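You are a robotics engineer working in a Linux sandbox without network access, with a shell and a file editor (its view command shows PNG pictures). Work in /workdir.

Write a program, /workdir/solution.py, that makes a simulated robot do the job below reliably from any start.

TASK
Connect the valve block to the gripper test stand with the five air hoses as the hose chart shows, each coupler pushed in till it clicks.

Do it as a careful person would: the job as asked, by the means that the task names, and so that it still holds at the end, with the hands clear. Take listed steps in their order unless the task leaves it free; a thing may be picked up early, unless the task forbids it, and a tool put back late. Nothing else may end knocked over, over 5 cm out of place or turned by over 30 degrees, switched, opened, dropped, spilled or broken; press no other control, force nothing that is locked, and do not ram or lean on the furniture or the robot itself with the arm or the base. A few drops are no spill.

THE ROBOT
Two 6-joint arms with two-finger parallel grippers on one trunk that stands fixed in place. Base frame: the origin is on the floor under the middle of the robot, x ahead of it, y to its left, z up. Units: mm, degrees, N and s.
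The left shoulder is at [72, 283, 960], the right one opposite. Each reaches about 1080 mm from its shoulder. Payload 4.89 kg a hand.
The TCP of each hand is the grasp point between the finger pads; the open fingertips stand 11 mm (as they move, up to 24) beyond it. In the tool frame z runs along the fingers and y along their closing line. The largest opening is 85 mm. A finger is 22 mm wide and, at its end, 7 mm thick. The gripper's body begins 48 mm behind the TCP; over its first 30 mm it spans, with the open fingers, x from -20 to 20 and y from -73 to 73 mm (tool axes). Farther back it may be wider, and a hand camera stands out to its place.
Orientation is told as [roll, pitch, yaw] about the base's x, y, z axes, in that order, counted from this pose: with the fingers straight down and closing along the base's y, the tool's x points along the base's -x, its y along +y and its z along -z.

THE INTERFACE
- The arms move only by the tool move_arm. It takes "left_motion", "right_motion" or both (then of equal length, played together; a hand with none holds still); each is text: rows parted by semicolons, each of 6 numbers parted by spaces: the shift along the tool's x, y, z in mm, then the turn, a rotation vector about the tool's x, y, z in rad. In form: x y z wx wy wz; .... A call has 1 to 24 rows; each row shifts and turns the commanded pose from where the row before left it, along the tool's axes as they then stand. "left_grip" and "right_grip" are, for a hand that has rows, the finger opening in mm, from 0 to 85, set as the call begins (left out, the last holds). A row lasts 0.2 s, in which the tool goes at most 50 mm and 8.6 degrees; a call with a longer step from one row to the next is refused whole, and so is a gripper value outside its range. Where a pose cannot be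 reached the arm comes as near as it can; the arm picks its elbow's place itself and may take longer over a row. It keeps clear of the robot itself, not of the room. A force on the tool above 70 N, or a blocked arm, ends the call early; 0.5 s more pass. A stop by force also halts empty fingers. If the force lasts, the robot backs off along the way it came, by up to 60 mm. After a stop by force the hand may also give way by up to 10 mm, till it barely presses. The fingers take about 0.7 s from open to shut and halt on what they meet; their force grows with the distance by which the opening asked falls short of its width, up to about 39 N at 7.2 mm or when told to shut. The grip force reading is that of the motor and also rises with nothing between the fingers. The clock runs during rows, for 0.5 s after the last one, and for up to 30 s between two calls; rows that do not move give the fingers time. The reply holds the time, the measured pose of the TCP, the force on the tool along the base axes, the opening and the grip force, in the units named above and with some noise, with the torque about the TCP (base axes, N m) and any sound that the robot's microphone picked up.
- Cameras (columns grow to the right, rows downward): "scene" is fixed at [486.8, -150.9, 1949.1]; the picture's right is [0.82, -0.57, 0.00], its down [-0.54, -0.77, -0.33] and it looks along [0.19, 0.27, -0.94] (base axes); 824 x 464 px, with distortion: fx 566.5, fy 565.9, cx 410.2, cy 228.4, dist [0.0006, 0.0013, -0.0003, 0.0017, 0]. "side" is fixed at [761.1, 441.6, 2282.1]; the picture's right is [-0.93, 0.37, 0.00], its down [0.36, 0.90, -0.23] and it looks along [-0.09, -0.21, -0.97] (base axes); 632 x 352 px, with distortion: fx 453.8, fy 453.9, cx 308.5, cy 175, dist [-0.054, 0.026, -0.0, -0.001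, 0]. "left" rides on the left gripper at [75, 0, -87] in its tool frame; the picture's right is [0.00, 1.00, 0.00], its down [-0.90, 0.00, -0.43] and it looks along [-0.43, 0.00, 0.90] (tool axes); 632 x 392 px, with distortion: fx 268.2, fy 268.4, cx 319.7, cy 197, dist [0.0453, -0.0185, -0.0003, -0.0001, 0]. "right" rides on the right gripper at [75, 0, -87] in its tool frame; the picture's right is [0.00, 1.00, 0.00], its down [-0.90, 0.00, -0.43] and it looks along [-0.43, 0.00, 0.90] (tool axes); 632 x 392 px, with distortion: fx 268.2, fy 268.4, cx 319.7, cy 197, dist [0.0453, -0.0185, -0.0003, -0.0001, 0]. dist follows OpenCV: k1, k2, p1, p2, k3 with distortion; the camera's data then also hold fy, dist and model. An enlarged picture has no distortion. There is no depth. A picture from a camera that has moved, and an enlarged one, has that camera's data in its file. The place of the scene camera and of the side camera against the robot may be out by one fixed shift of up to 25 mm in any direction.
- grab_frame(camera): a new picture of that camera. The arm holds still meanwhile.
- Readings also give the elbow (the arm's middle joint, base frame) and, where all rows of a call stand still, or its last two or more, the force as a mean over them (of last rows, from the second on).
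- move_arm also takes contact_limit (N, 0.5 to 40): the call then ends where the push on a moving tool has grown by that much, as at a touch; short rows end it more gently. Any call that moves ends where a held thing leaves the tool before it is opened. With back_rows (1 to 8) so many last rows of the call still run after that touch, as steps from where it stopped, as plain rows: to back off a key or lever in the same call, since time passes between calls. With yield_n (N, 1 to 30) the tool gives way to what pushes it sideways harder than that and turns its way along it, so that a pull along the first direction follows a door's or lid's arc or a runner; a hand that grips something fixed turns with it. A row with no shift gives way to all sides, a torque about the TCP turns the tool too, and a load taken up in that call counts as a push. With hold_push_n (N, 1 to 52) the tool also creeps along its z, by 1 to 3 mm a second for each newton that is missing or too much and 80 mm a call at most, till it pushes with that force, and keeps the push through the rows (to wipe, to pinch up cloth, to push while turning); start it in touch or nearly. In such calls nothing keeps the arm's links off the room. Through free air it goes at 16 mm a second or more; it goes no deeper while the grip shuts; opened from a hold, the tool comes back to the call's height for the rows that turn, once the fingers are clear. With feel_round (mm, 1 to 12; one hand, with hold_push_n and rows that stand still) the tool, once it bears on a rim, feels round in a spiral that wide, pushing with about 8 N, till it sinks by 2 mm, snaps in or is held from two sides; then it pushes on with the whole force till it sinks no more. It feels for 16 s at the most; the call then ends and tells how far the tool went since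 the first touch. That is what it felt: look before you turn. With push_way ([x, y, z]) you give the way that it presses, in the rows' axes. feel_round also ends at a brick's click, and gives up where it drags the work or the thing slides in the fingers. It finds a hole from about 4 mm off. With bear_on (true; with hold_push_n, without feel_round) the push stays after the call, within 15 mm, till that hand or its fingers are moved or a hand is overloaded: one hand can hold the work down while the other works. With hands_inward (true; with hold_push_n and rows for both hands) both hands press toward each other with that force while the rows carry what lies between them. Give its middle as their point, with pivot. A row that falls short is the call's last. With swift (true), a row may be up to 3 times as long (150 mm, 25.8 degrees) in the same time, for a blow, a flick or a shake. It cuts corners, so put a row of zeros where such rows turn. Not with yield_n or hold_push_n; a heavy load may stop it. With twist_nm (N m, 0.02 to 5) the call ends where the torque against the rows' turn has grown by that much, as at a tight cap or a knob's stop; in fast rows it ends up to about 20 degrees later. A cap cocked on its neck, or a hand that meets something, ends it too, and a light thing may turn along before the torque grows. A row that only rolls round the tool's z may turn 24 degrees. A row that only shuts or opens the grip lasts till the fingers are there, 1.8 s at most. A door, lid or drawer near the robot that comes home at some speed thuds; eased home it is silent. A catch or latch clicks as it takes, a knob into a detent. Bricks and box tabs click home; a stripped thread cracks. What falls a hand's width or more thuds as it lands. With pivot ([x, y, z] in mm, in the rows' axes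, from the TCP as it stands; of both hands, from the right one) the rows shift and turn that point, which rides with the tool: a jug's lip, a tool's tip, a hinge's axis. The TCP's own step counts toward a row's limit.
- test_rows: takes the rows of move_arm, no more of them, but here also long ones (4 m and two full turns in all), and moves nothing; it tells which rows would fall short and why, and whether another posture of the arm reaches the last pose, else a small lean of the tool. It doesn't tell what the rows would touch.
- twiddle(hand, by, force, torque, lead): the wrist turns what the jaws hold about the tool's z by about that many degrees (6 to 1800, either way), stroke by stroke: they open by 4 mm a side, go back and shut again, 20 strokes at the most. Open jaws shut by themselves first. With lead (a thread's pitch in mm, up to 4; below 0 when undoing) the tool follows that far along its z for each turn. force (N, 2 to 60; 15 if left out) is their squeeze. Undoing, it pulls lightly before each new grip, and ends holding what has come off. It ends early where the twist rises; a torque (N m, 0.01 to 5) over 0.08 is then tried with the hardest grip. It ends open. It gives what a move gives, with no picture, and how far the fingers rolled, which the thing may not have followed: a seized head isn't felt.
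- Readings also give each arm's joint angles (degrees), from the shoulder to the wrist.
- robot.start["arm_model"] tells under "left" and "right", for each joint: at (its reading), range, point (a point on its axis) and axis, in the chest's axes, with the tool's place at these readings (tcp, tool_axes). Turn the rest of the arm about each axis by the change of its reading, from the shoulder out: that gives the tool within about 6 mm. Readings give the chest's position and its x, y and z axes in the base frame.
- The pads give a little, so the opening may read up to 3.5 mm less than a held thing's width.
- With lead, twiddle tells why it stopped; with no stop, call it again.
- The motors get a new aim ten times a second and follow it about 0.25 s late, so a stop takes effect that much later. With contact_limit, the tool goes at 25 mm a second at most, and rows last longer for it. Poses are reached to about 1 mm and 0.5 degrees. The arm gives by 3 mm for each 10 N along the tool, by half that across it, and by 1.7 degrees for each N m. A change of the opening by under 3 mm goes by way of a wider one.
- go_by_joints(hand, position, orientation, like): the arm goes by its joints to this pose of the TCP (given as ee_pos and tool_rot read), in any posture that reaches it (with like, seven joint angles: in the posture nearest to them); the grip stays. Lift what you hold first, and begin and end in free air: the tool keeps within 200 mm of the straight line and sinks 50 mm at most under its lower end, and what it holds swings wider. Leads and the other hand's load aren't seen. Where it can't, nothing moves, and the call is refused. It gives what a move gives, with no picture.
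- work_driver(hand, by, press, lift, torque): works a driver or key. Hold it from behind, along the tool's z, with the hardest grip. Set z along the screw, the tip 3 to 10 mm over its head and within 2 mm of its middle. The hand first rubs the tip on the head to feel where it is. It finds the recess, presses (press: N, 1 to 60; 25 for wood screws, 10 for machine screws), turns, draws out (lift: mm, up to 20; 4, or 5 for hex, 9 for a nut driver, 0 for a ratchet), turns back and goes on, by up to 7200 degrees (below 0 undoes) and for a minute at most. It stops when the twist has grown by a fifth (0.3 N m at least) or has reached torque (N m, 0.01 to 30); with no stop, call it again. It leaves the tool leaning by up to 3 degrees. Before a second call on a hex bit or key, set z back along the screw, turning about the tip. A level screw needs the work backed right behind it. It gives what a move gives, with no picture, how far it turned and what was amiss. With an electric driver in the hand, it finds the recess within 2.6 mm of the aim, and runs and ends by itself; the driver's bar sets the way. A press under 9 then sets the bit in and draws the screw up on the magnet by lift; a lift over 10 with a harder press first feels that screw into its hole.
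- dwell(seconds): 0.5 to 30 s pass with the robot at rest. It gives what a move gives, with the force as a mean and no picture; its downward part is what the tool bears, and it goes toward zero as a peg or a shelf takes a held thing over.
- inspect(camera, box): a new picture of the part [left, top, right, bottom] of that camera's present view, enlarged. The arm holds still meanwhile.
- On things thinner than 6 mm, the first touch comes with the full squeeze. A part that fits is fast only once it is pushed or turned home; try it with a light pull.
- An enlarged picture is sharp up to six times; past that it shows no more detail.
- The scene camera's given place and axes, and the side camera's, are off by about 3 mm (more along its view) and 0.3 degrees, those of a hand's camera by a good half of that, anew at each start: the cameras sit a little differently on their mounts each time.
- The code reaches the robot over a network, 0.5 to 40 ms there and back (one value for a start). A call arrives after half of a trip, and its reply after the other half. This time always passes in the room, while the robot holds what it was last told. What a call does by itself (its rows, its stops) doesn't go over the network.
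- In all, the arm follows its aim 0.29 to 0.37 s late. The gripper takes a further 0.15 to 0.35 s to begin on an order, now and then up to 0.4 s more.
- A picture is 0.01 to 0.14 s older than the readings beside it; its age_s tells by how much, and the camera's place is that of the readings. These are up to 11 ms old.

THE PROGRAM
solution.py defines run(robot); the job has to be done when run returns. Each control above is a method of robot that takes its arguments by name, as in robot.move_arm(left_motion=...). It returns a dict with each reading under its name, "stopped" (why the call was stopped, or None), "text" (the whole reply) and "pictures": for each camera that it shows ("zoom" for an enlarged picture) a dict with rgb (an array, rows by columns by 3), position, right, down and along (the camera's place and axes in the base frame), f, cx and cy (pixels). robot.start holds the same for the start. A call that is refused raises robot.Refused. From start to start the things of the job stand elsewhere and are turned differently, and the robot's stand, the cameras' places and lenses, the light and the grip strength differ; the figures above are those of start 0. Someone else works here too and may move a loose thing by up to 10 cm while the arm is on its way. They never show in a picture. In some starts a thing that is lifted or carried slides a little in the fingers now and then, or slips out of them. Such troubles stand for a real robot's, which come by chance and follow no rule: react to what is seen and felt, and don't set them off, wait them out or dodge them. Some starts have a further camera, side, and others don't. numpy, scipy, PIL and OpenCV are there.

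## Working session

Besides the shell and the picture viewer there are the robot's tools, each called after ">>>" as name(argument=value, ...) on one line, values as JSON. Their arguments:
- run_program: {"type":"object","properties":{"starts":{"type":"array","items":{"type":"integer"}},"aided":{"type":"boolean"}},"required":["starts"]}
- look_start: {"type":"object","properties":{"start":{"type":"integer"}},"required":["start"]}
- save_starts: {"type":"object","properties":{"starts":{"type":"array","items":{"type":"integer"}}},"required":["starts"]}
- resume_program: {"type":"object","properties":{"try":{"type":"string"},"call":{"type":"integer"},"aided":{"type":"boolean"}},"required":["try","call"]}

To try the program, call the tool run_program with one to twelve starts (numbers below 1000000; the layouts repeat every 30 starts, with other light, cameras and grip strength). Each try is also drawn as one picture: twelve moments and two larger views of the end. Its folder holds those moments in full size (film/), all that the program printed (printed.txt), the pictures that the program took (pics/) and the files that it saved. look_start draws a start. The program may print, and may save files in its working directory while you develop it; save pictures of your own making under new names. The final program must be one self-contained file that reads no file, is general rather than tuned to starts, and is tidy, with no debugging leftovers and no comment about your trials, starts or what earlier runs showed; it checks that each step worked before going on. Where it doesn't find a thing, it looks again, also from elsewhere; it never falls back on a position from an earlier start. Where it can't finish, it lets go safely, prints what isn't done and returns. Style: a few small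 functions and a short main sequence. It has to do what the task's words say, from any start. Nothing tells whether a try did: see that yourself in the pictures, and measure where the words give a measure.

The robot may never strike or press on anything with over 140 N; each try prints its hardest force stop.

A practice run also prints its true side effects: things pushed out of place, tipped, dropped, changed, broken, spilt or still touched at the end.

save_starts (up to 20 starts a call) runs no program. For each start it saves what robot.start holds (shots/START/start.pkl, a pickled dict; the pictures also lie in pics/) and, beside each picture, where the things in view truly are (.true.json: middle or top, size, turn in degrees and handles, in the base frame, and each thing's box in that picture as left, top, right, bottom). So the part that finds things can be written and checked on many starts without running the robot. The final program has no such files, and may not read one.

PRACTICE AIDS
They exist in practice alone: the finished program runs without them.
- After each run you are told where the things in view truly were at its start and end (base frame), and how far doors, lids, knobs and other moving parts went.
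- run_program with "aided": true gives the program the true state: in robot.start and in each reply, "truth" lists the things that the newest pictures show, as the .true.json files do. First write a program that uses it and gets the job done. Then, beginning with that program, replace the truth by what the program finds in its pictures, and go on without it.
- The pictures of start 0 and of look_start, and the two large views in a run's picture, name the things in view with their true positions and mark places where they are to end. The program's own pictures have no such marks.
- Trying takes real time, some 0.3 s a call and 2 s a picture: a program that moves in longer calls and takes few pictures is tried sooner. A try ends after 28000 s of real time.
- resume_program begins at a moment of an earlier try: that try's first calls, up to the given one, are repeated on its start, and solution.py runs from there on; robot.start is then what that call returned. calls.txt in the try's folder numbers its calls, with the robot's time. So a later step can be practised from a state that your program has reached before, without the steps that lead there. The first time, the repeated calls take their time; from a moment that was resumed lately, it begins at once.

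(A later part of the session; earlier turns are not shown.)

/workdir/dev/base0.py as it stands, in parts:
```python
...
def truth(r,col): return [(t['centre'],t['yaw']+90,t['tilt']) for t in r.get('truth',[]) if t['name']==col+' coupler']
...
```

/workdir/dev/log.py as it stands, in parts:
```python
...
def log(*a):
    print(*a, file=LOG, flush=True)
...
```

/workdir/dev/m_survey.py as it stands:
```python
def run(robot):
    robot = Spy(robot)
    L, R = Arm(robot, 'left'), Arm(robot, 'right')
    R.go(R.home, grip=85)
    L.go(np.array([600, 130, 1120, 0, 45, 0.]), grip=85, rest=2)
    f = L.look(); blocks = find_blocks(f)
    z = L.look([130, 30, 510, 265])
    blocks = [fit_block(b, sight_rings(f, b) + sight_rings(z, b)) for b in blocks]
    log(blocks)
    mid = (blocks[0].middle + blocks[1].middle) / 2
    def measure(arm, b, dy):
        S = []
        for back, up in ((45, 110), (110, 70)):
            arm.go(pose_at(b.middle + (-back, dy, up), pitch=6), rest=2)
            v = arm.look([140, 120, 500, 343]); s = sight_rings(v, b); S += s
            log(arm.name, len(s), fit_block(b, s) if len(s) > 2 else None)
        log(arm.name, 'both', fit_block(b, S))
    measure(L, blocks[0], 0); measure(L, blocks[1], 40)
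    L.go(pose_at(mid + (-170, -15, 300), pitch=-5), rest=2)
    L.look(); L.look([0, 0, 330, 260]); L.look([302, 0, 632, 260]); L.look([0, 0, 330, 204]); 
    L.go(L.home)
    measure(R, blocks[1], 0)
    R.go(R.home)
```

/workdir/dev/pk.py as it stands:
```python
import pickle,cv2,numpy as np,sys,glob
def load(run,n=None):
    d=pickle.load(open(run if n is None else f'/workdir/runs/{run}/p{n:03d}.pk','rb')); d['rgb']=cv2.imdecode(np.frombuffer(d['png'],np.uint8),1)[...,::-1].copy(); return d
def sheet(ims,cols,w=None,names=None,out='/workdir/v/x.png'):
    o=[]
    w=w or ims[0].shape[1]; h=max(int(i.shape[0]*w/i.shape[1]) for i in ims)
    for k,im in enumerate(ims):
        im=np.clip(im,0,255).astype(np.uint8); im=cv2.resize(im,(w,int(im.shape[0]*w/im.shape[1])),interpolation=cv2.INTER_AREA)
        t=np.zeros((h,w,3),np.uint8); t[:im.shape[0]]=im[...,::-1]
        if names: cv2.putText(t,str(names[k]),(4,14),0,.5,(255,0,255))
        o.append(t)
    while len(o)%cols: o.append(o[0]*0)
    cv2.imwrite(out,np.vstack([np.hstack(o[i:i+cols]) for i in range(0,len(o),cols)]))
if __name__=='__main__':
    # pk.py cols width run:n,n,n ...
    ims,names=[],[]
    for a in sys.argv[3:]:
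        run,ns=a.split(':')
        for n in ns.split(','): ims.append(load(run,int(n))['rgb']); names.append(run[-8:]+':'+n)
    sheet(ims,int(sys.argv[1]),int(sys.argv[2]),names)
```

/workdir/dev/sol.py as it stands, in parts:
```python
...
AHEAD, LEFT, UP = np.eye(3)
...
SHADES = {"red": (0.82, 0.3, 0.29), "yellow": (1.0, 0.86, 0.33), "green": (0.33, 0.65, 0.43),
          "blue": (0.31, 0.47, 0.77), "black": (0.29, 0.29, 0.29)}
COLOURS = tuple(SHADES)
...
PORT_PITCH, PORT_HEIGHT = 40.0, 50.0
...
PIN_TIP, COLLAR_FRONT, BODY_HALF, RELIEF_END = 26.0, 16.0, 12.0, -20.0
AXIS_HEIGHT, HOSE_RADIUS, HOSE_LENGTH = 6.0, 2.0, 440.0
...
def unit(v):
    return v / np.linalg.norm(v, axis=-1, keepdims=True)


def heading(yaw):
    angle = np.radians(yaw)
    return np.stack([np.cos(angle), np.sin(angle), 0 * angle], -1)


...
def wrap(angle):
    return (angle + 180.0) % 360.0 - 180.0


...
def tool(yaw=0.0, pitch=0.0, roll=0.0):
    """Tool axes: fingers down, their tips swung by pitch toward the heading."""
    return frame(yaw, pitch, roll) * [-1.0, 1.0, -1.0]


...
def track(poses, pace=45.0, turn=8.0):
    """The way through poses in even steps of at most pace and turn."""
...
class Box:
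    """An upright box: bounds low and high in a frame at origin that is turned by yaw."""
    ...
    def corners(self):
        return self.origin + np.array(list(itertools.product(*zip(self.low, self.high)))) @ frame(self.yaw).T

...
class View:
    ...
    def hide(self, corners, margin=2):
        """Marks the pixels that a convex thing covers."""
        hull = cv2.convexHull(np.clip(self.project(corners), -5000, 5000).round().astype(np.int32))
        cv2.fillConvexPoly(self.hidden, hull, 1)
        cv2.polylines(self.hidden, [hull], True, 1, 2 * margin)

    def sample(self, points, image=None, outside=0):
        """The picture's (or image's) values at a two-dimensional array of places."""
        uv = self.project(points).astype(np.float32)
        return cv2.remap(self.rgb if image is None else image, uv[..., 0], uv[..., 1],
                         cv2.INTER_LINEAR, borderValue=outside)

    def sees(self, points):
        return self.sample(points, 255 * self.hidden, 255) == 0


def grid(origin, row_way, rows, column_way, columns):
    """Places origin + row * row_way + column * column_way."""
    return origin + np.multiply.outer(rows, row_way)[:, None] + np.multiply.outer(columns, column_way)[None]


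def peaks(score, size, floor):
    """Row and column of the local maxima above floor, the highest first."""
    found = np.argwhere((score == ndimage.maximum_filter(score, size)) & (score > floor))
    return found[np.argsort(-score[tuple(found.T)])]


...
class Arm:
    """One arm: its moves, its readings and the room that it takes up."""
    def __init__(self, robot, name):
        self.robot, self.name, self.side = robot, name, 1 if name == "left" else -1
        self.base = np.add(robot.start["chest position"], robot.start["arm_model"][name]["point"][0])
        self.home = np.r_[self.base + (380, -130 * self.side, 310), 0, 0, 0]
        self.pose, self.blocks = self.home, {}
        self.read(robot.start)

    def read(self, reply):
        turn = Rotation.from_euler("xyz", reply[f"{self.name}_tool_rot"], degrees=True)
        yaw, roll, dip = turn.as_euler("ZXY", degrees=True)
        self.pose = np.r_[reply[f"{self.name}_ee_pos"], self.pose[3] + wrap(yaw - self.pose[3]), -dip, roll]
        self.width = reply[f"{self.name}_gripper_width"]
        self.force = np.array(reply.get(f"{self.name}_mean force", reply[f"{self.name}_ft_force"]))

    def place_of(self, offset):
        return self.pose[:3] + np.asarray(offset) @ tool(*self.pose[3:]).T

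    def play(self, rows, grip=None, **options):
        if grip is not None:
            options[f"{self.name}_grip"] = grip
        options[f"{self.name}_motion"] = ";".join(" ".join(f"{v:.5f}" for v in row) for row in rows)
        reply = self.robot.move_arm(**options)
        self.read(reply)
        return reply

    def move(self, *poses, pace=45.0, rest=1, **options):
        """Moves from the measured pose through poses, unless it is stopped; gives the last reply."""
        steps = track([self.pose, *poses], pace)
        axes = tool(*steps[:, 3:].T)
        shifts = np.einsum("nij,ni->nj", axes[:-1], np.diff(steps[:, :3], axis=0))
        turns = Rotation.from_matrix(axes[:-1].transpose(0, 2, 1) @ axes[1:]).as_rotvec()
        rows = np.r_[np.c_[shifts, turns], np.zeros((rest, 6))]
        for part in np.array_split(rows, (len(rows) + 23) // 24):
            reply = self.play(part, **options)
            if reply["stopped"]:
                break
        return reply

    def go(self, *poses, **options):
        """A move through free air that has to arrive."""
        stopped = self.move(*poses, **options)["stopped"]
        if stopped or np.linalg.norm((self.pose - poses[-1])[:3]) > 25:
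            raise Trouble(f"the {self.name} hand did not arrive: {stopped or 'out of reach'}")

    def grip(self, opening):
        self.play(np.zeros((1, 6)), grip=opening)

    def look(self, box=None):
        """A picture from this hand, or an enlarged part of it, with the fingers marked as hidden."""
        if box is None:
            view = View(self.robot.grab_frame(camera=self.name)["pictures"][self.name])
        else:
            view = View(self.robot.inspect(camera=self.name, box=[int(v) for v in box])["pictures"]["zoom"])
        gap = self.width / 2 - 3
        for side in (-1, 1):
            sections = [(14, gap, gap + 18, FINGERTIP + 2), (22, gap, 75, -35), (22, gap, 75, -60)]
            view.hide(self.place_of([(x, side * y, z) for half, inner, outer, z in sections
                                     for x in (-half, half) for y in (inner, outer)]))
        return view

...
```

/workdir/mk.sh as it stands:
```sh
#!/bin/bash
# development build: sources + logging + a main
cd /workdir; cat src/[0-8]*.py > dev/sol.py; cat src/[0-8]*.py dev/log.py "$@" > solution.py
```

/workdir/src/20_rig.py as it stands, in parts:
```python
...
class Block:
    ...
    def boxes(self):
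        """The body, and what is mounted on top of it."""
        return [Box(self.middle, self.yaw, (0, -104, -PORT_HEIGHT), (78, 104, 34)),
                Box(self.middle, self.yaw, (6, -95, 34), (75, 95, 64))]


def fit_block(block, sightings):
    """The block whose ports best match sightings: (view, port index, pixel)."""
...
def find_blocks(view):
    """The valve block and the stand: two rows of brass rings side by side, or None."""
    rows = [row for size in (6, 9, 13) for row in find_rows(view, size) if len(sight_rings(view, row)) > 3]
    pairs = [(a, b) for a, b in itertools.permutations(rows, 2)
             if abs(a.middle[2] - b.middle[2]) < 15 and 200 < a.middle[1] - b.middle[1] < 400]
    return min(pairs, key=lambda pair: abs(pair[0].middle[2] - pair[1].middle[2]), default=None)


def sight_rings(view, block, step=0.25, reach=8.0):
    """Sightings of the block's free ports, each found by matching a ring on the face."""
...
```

```bash
cd /workdir && python - <<'E'
p='src/15_arm.py'; s=open(p).read()
s=s.replace('''        self.read(robot.start)

''','''        self.read(robot.start)
        self.aim = self.pose

''')
a=s.index('    def move(self'); b=s.index('    def go(self')
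s=s[:a]+'''    def move(self, *poses, pace=45.0, rest=1, **options):
        """Moves through poses, unless it is stopped; gives the last reply."""
        steps = track([self.aim, *poses], pace)
        axes = tool(*steps[:, 3:].T)
        shifts = np.einsum("nij,ni->nj", axes[:-1], np.diff(steps[:, :3], axis=0))
        turns = Rotation.from_matrix(axes[:-1].transpose(0, 2, 1) @ axes[1:]).as_rotvec()
        rows = np.r_[np.c_[shifts, turns], np.zeros((rest, 6))]
        for part in np.array_split(rows, (len(rows) + 23) // 24):
            reply = self.play(part, **options)
            if reply["stopped"] or "now the measured one" in reply["text"]:
                self.aim = self.pose
                return reply
        self.aim = steps[-1]
        return reply

'''+s[b:]
s=s.replace('''    def grip(self''','''    def settle(self, pose, tolerance=0.6):
        """Goes to pose in free air, and corrects till it is there."""
        self.go(pose, pace=20)
        for attempt in range(3):
            if np.abs(self.pose - pose)[:3].max() < tolerance:
                break
            if attempt:
                self.aim = self.pose
            self.go(pose)

    def grip(self''')
a=s.index('        gap = self.width / 2 - 3'); b=s.index('        return view')
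s=s[:a]+'''        gap, tip = self.width / 2 - 2, np.interp(self.width, (0, 40, 85), (25, 23, 12))
        pad, links = [(12, gap + 12, tip), (12, gap + 20, tip - 38)], [(18, gap + 28, tip - 36), (22, 76, -52)]
        for side, part in itertools.product((-1, 1), (pad, links)):
            view.hide(self.place_of([(x, side * y, z) for half, outer, z in part
                                     for x in (-half, half) for y in (gap, outer)]))
'''+s[b:]
open(p,'w').write(s)
p='src/20_rig.py'; s=open(p).read()
s=s.replace('''        """The body, and what is mounted on top of it."""
        return [Box(self.middle, self.yaw, (0, -104, -PORT_HEIGHT), (78, 104, 34)),
                Box(self.middle, self.yaw, (6, -95, 34), (75, 95, 64))]''','''        """The body, what is mounted on top of it, and its feet."""
        return [Box(self.middle, self.yaw, (0, -104, -PORT_HEIGHT), (78, 104, 34)),
                Box(self.middle, self.yaw, (6, -95, 34), (75, 95, 64)),
                Box(self.middle, self.yaw, (18, -130, -PORT_HEIGHT), (52, 130, 8 - PORT_HEIGHT))]''')
open(p,'w').write(s)
E
cat > src/30_table.py <<'E'
# ---------------------------------------------------------------- the table and what lies on it

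LAMP_BOX, LAMP_HANDLE, WALL_GAP = (200.0, 268.0), (60.0, 315.0), 90.0


@dataclass
class Bench:
    """The table's height, the limits of its free top, and the fixed things round it."""
    height: float
    front: float
    back: float
    right: float
    left: float
    boxes: list

    def margin(self, places):
        """How far places lie inside the limits."""
        x, y = places[..., 0], places[..., 1]
        return np.minimum(np.minimum(x - self.front, self.back - x), np.minimum(y - self.right, self.left - y))


def first_drop(profile, least=0.18):
    """The index at which a profile of log brightness first drops sharply, else its length."""
    drop = profile[:-8] - profile[8:]
    found = np.flatnonzero((drop > least) & (drop == ndimage.maximum_filter(drop, 41)))
    return found[0] + 4 if len(found) else len(profile)


def find_bench(view, valve, stand):
    """Follows the bright table top outward from the blocks, to its edges and to the lamp box."""
    foot = (valve.middle + stand.middle) / 2 - PORT_HEIGHT * UP
    places = grid(foot, -AHEAD, np.arange(450.0), LEFT, np.arange(-600.0, 601))
    plain = cv2.morphologyEx(view.sample(places)[..., 2], cv2.MORPH_CLOSE, np.ones((19, 19)))
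    light = np.log(cv2.GaussianBlur(plain, (0, 0), 1.5) + 5)
    across = np.median(light[20:220], axis=0)
    left, right = first_drop(across[850:]) + 250, first_drop(across[350::-1]) + 250
    depth = first_drop(np.median(light[200:, 450:750], axis=1)) + 200
    edge = max(600 - right, 20)
    step = light[:depth - 10, edge + 20] - light[:depth - 10, edge - 15]
    lamp_front = np.argmax(np.cumsum(step - np.median(step[20:220]) / 2)) + 12
    boxes = [Box(foot, 0, (-lamp_front, -right - LAMP_BOX[0], 0), (150, -right, LAMP_BOX[1])),
             Box(foot, 0, (-lamp_front, -right - LAMP_BOX[0], 0), (150, -right - LAMP_HANDLE[0], LAMP_HANDLE[1])),
             Box(foot, 0, (-1000, left + WALL_GAP, 0), (1000, 2000, 2000)),
             Box(foot, 0, (135, -2000, 0), (1000, 2000, 2000)), *valve.boxes(), *stand.boxes()]
    return Bench(foot[2], foot[0] - depth, foot[0] + 120, foot[1] - right, foot[1] + left, boxes)


def relative_shades(rgb, seen):
    """The colours as shares of those of the bare table round about; white where nothing is seen."""
    dimmest = cv2.GaussianBlur(rgb.min(2), (0, 0), 1) * seen
    bare = seen & (dimmest > 0.85 * cv2.morphologyEx(dimmest, cv2.MORPH_CLOSE, np.ones((35, 35))))
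    weight = bare.astype(np.float32)
    table = cv2.GaussianBlur(rgb * weight[..., None], (0, 0), 9) + 1e-4 * np.median(rgb[seen], axis=0)
    shades = rgb * (cv2.GaussianBlur(weight, (0, 0), 9) + 1e-4)[..., None] / table
    return np.where(seen[..., None], np.minimum(shades, 1.15), 1).astype(np.float32)


def name_colours(shades):
    """For each shade the index of the hose colour that it is most like."""
    def tint(rgb):
        return rgb - rgb.mean(-1, keepdims=True)

    match = tint(shades) @ unit(tint(np.array(list(SHADES.values()))[:-1])).T
    return np.where(match.max(-1) > 0.02 + 0.11 * shades.mean(-1), match.argmax(-1), COLOURS.index("black"))


class Map:
    """The table top between the corners low and high from above, a pixel a mm."""

    def __init__(self, views, bench, low, high):
        self.origin = np.array([low[0], low[1], bench.height + AXIS_HEIGHT])
        self.places = grid(self.origin, AHEAD, np.arange(high[0] - low[0]), LEFT, np.arange(high[1] - low[1]))
        self.shades = np.ones(self.places.shape, np.float32)
        self.seen = np.zeros(self.places.shape[:2], bool)
        for view in views:
            seen = view.sees(self.places) & (bench.margin(self.places) > 6)
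            if seen.any():
                fresh = seen & ~self.seen
                self.shades[fresh] = relative_shades(view.sample(self.places), seen)[fresh]
                self.seen |= seen
        smooth = cv2.GaussianBlur(self.shades, (0, 0), 0.7)
        self.cover = np.clip((0.8 - smooth.min(2)) / 0.25, 0, 1)
        names = name_colours(smooth)
        self.layers = {colour: self.cover * (names == i) for i, colour in enumerate(COLOURS)}

    def at(self, image, places):
        """The image's values at a two-dimensional array of places."""
        index = (places - self.origin).astype(np.float32)
        return cv2.remap(image, index[..., 1], index[..., 0], cv2.INTER_LINEAR, borderMode=cv2.BORDER_REPLICATE)

    def patch(self, image, place, yaw, along, across):
        """The image round place, its rows running along the heading yaw."""
        return self.at(image, grid(place, heading(yaw), along, heading(yaw + 90), across))

    def fit_coupler(self, colour, place, yaws, reach):
        """The likeness, middle and heading of the coupler that best matches within reach of place."""
        along, across = np.arange(-32.0 - reach, 33 + reach), np.arange(-11.0 - reach, 12 + reach)
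        model, fits = coupler_picture(colour), []
        for yaw in yaws:
            match = cv2.matchTemplate(self.patch(self.shades, place, yaw, along, across), model, cv2.TM_CCOEFF_NORMED)
            ahead, aside = np.array(np.unravel_index(match.argmax(), match.shape)) - reach
            fits.append((match.max(), place + ahead * heading(yaw) + aside * heading(yaw + 90), yaw))
        return max(fits, key=lambda fit: fit[0])

    def couplers(self, colour):
        """Middle and heading of the couplers of a colour, the surest first."""
        bulk, fits = cv2.GaussianBlur(self.layers[colour], (0, 0), 4), []
        for row, column in peaks(bulk, 15, 0.55)[:8]:
            _, place, yaw = self.fit_coupler(colour, self.places[row, column], range(-180, 180, 10), 9)
            fits.append(self.fit_coupler(colour, place, yaw + np.arange(-8, 9), 2))
        found = []
        for likeness, place, yaw in sorted(fits, key=lambda fit: -fit[0]):
            body = self.patch(self.layers[colour], place, yaw, np.arange(-9.0, 10), np.arange(-4.0, 5))
            if likeness > 0.6 and body.mean() > 0.6 and all(np.linalg.norm(place - p) > 12 for p, _ in found):
                found.append((place, wrap(yaw)))
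        return found

    def trace(self, colour, place, yaw, step=5.0):
        """Places along the hose that leaves place at the heading yaw, as far as it can be followed."""
        layer, points, lost = cv2.GaussianBlur(self.layers[colour], (0, 0), 1.2), [place], 0
        turns = np.arange(-30.0, 31, 3)
        while lost < 6 and len(points) * step < HOSE_LENGTH:
            rays = points[-1] + np.multiply.outer(np.arange(2.0, 16, 2), heading(yaw + turns))
            support = self.at(layer, rays).mean(0) - 1e-3 * np.abs(turns)
            lost = lost + 1 if support.max() < 0.1 else 0
            yaw += 0 if lost else turns[support.argmax()]
            points.append(points[-1] + step * heading(yaw))
        return np.array(points[:len(points) - lost])


def coupler_picture(colour):
    """How a coupler looks from above, its pin toward the last row."""
    picture = np.ones((65, 23, 3), np.float32)
    along, across = np.mgrid[-32:33, -11:12]
    for first, last, half, shade in [(-32, RELIEF_END, HOSE_RADIUS, SHADES[colour]), (RELIEF_END, 0, 3.5, 0.2),
                                     (0, PIN_TIP - 1, 2.5, 0.55), (0, COLLAR_FRONT, 5, (0.7, 0.6, 0.38)),
                                     (-BODY_HALF, BODY_HALF, 6.5, SHADES[colour])]:
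        picture[(along >= first) & (along <= last) & (np.abs(across) <= half)] = shade
    return cv2.GaussianBlur(picture, (0, 0), 1.2)


E
./mk.sh dev/m_survey.py; cat > dev/t_map.py <<'E'
import sys,pickle,glob,time; sys.path.insert(0,'dev')
from sol import *
import pk,truth
np.set_printoptions(precision=1,suppress=True,linewidth=200)
class Fake:
    def __init__(s,d): s.d=d; s.start=pickle.load(open('shots/0/start.pkl','rb'))
    def grab_frame(s,camera): return {'pictures':{camera:s.d}}
def view(run,n):
    d=pk.load(run,n); a=Arm(Fake(d),d['side']); a.read({a.name+'_ee_pos':d['ee'],a.name+'_tool_rot':d['rot'],a.name+'_gripper_width':d['width'],a.name+'_ft_force':[0,0,0]}); return a.look()
def draw(m,extra=True):
    im=np.clip(m.shades*210,0,255); im[~m.seen]=(150,150,170); im=np.ascontiguousarray(im.astype(np.uint8))
    lab=np.full(im.shape,255.)
    for c in COLOURS: lab+=m.layers[c][...,None]*(np.array(SHADES[c])**2*255-255)
    px=lambda p:tuple(int(v) for v in (p-m.origin)[1::-1].round())
    for c in COLOURS:
        for p,y in m.couplers(c):
            cv2.circle(im,px(p),3,(255,255,255),-1); cv2.line(im,px(p),px(p+40*heading(y)),(255,0,255),1)
            for q in m.trace(c,p-22*heading(y),y+180)[::2]: cv2.circle(im,px(q),1,(0,255,255),-1)
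    return [im[::-1,::-1],lab[::-1,::-1]]
if __name__=='__main__':
    ims=[]
    for s in (13,15,16,17,19,20):
        run=f'012_start{s}'; f=view(run,1); bl=[fit_block(b,sight_rings(f,b)) for b in find_blocks(f)]
        bench=find_bench(view(run,7),*bl); face=bl[0].middle
        print(s,'front',round(bench.front-face[0]),'left',round(bench.left-face[1]),'right',round(bench.right),'lamp front',round(bench.boxes[0].origin[0]+bench.boxes[0].low[0]))
        t=time.time(); vs=[view(run,n) for n in (8,9,7)]
        for v in vs:
            for b in bench.boxes[4:]: v.hide(b.corners())
        m=Map(vs,bench,(bench.front,bench.right),(bench.back,bench.left)); T=truth.couplers(s); t1=time.time()-t
        for c in COLOURS:
            o=[]
            for p,y in m.couplers(c):
                _,q,yy=min(T,key=lambda t:np.linalg.norm(t[1]-p)); o.append(f'{(p-q)[:2]} {wrap(y-yy):.0f} L{m.fit_coupler(c,p,[y],1)[0]:.2f} n{len(m.trace(c,p-22*heading(y),y+180))}')
            print('   ',c,*o)
        print('   time',round(t1,1),round(time.time()-t,1)); ims+=draw(m)
    pk.sheet(ims[:8],2,880)
E
python dev/t_map.py
```

```text
13 front -361 left 288 right -330 lamp front 483
    red [-0.3 -1.4] 0 L0.94 n88 [-1.7 -2.7] 0 L0.92 n88
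    yellow [ 1.6 -0.8] 0 L0.88 n88 [ 1.6 -0.8] -1 L0.86 n88
    green [-3.3 -3.9] -2 L0.85 n45 [-4.3 -3.9] -1 L0.83 n19
    blue [ 1.2 -1.9] 0 L0.94 n88 [ 0.5 -1.1] 0 L0.94 n88
    black [-0.4 -1.7] 1 L0.97 n88 [-0.8 -1.7] 0 L0.97 n88 [-241.7  -73.4] 123 L0.71 n41 [-241.7 -109.4] 123 L0.70 n33 [-289.4  -31.8] -71 L0.70 n88 [-289.4  -52.8] -71 L0.70 n88 [-289.4  -95.8] -71 L0.70 n88 [-241.7 -149.4] 123 L0.70 n26
   time 1.4 3.7
15 front -361 left 290 right -382 lamp front 480
    red [-2.2 -2. ] -1 L0.88 n88 [-1.4 -2.4] -1 L0.77 n88 [-51.9   7.2] 178 L0.64 n10
    yellow [ 2.1 -2.5] -2 L0.74 n88 [-0.4 -1.8] -4 L0.63 n88 [-57.8   9.4] -179 L0.63 n13
    green [-1.7 -0.9] 1 L0.89 n88 [-1.5 -0.4] 2 L0.86 n88
    blue [-0.8 -0.5] 1 L0.91 n88 [-1.5 -0.7] 2 L0.88 n88
    black [-1.3 -0.4] 0 L0.96 n88 [-1.2 -0.8] 0 L0.96 n88 [-227.6 -234.1] -130 L0.78 n88 [-185.5  -98.1] 56 L0.68 n38 [-185.5 -135.1] 56 L0.68 n31 [-228.5 -145.1] -130 L0.67 n88 [-185.5 -152.1] -130 L0.67 n88 [-185.5 -176.1] -130 L0.67 n88
   time 1.4 4.4
16 front -358 left 289 right -378 lamp front 437
    red [1.5 0.5] 0 L0.94 n88 [ 1.5 -0.3] 0 L0.94 n88
    yellow [2.3 1.6] 0 L0.79 n88 [1.  3.5] 2 L0.73 n88
    green [ 0.7 -0.8] 0 L0.92 n29 [ 1.1 -2. ] -2 L0.88 n23
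    blue [1.6 0.3] -1 L0.91 n36 [1.5 1.2] 0 L0.91 n41
    black [ 1.3 -0.2] 0 L0.96 n88 [1.3 0.1] 0 L0.96 n88 [-209.4  -48.8] 93 L0.71 n41 [-302.4    0.6] -96 L0.70 n88 [-209.4 -186.8] -89 L0.70 n88 [-209.4 -104.8] -89 L0.70 n88 [-209.4 -146.8] -89 L0.70 n88
   time 1.4 3.9
17 front -357 left 289 right -377 lamp front 390
    red [2.  1.3] 0 L0.96 n88 [1.3 1.3] 1 L0.93 n88
    yellow [-1.2  3.4] 2 L0.85 n88 [-2.6  4. ] 2 L0.80 n88
    green [2.5 0.4] 0 L0.92 n88 [ 3.  -0.9] 0 L0.89 n88
    blue [-0.5  2. ] 0 L0.93 n88 [0.5 1.2] 0 L0.91 n88
    black [0.9 1.4] 0 L0.97 n88 [-0.1  0.4] -1 L0.96 n88 [-251.2   74.1] 50 L0.79 n88 [-240.9 -100.2] 60 L0.68 n85 [-206.8   -9.2] -118 L0.68 n49 [-206.9   54.8] 60 L0.67 n88 [-206.9  -76.2] 60 L0.67 n88 [-206.9 -140.2] 60 L0.66 n88
   time 1.4 3.8
19 front -362 left 288 right -276 lamp front 381
    red [-0.4 -0.2] 0 L0.95 n88 [-0.2 -0.2] 1 L0.93 n88
    yellow [-2.6 -0.2] -2 L0.85 n88 [-1.5  0.3] -1 L0.78 n88
    green [-4.7 -3.4] -3 L0.80 n32 [-5.8 -3.5] -2 L0.79 n11
    blue [-1.9  0.5] 0 L0.93 n88 [-1.9  0.6] 0 L0.92 n88
    black [-2.  0.] 0 L0.96 n88 [-2.   0.9] 0 L0.95 n88 [-213.8   87.5] 96 L0.80 n79 [-214.8   24.5] -86 L0.77 n88 [-217.8  -20.4] 92 L0.72 n45 [-217.8  -42.4] 92 L0.70 n40 [-217.8  -93.4] 94 L0.70 n30 [-217.8 -107.4] -88 L0.70 n88
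   time 1.5 3.8
20 front -361 left 288 right -381 lamp front 484
    red [ 0.2 -3.2] 0 L0.93 n88 [-0.8 -3.4] 0 L0.90 n88
    yellow [-0.1 -1.8] 1 L0.81 n88 [0.5 0.4] 3 L0.75 n88 [-54.9 -11.8] -179 L0.63 n11
    green [-0.9 -2. ] 2 L0.90 n88 [ 0.1 -2.6] 2 L0.88 n88
    blue [ 1.1 -2.7] 0 L0.92 n88 [ 1.1 -2.7] -1 L0.91 n88
    black [-1.  -3.1] 0 L0.96 n88 [-0.3 -2.9] 0 L0.96 n88 [-238.9  -91.8] -101 L0.82 n88 [-223.9   39.2] 77 L0.71 n40 [-223.9   -6.8] -101 L0.70 n88 [-238.9  -44.8] -103 L0.70 n88 [-223.9  -54.8] -103 L0.70 n88 [-223.9  -80.8] -103 L0.70 n88
   time 1.4 4.0
```

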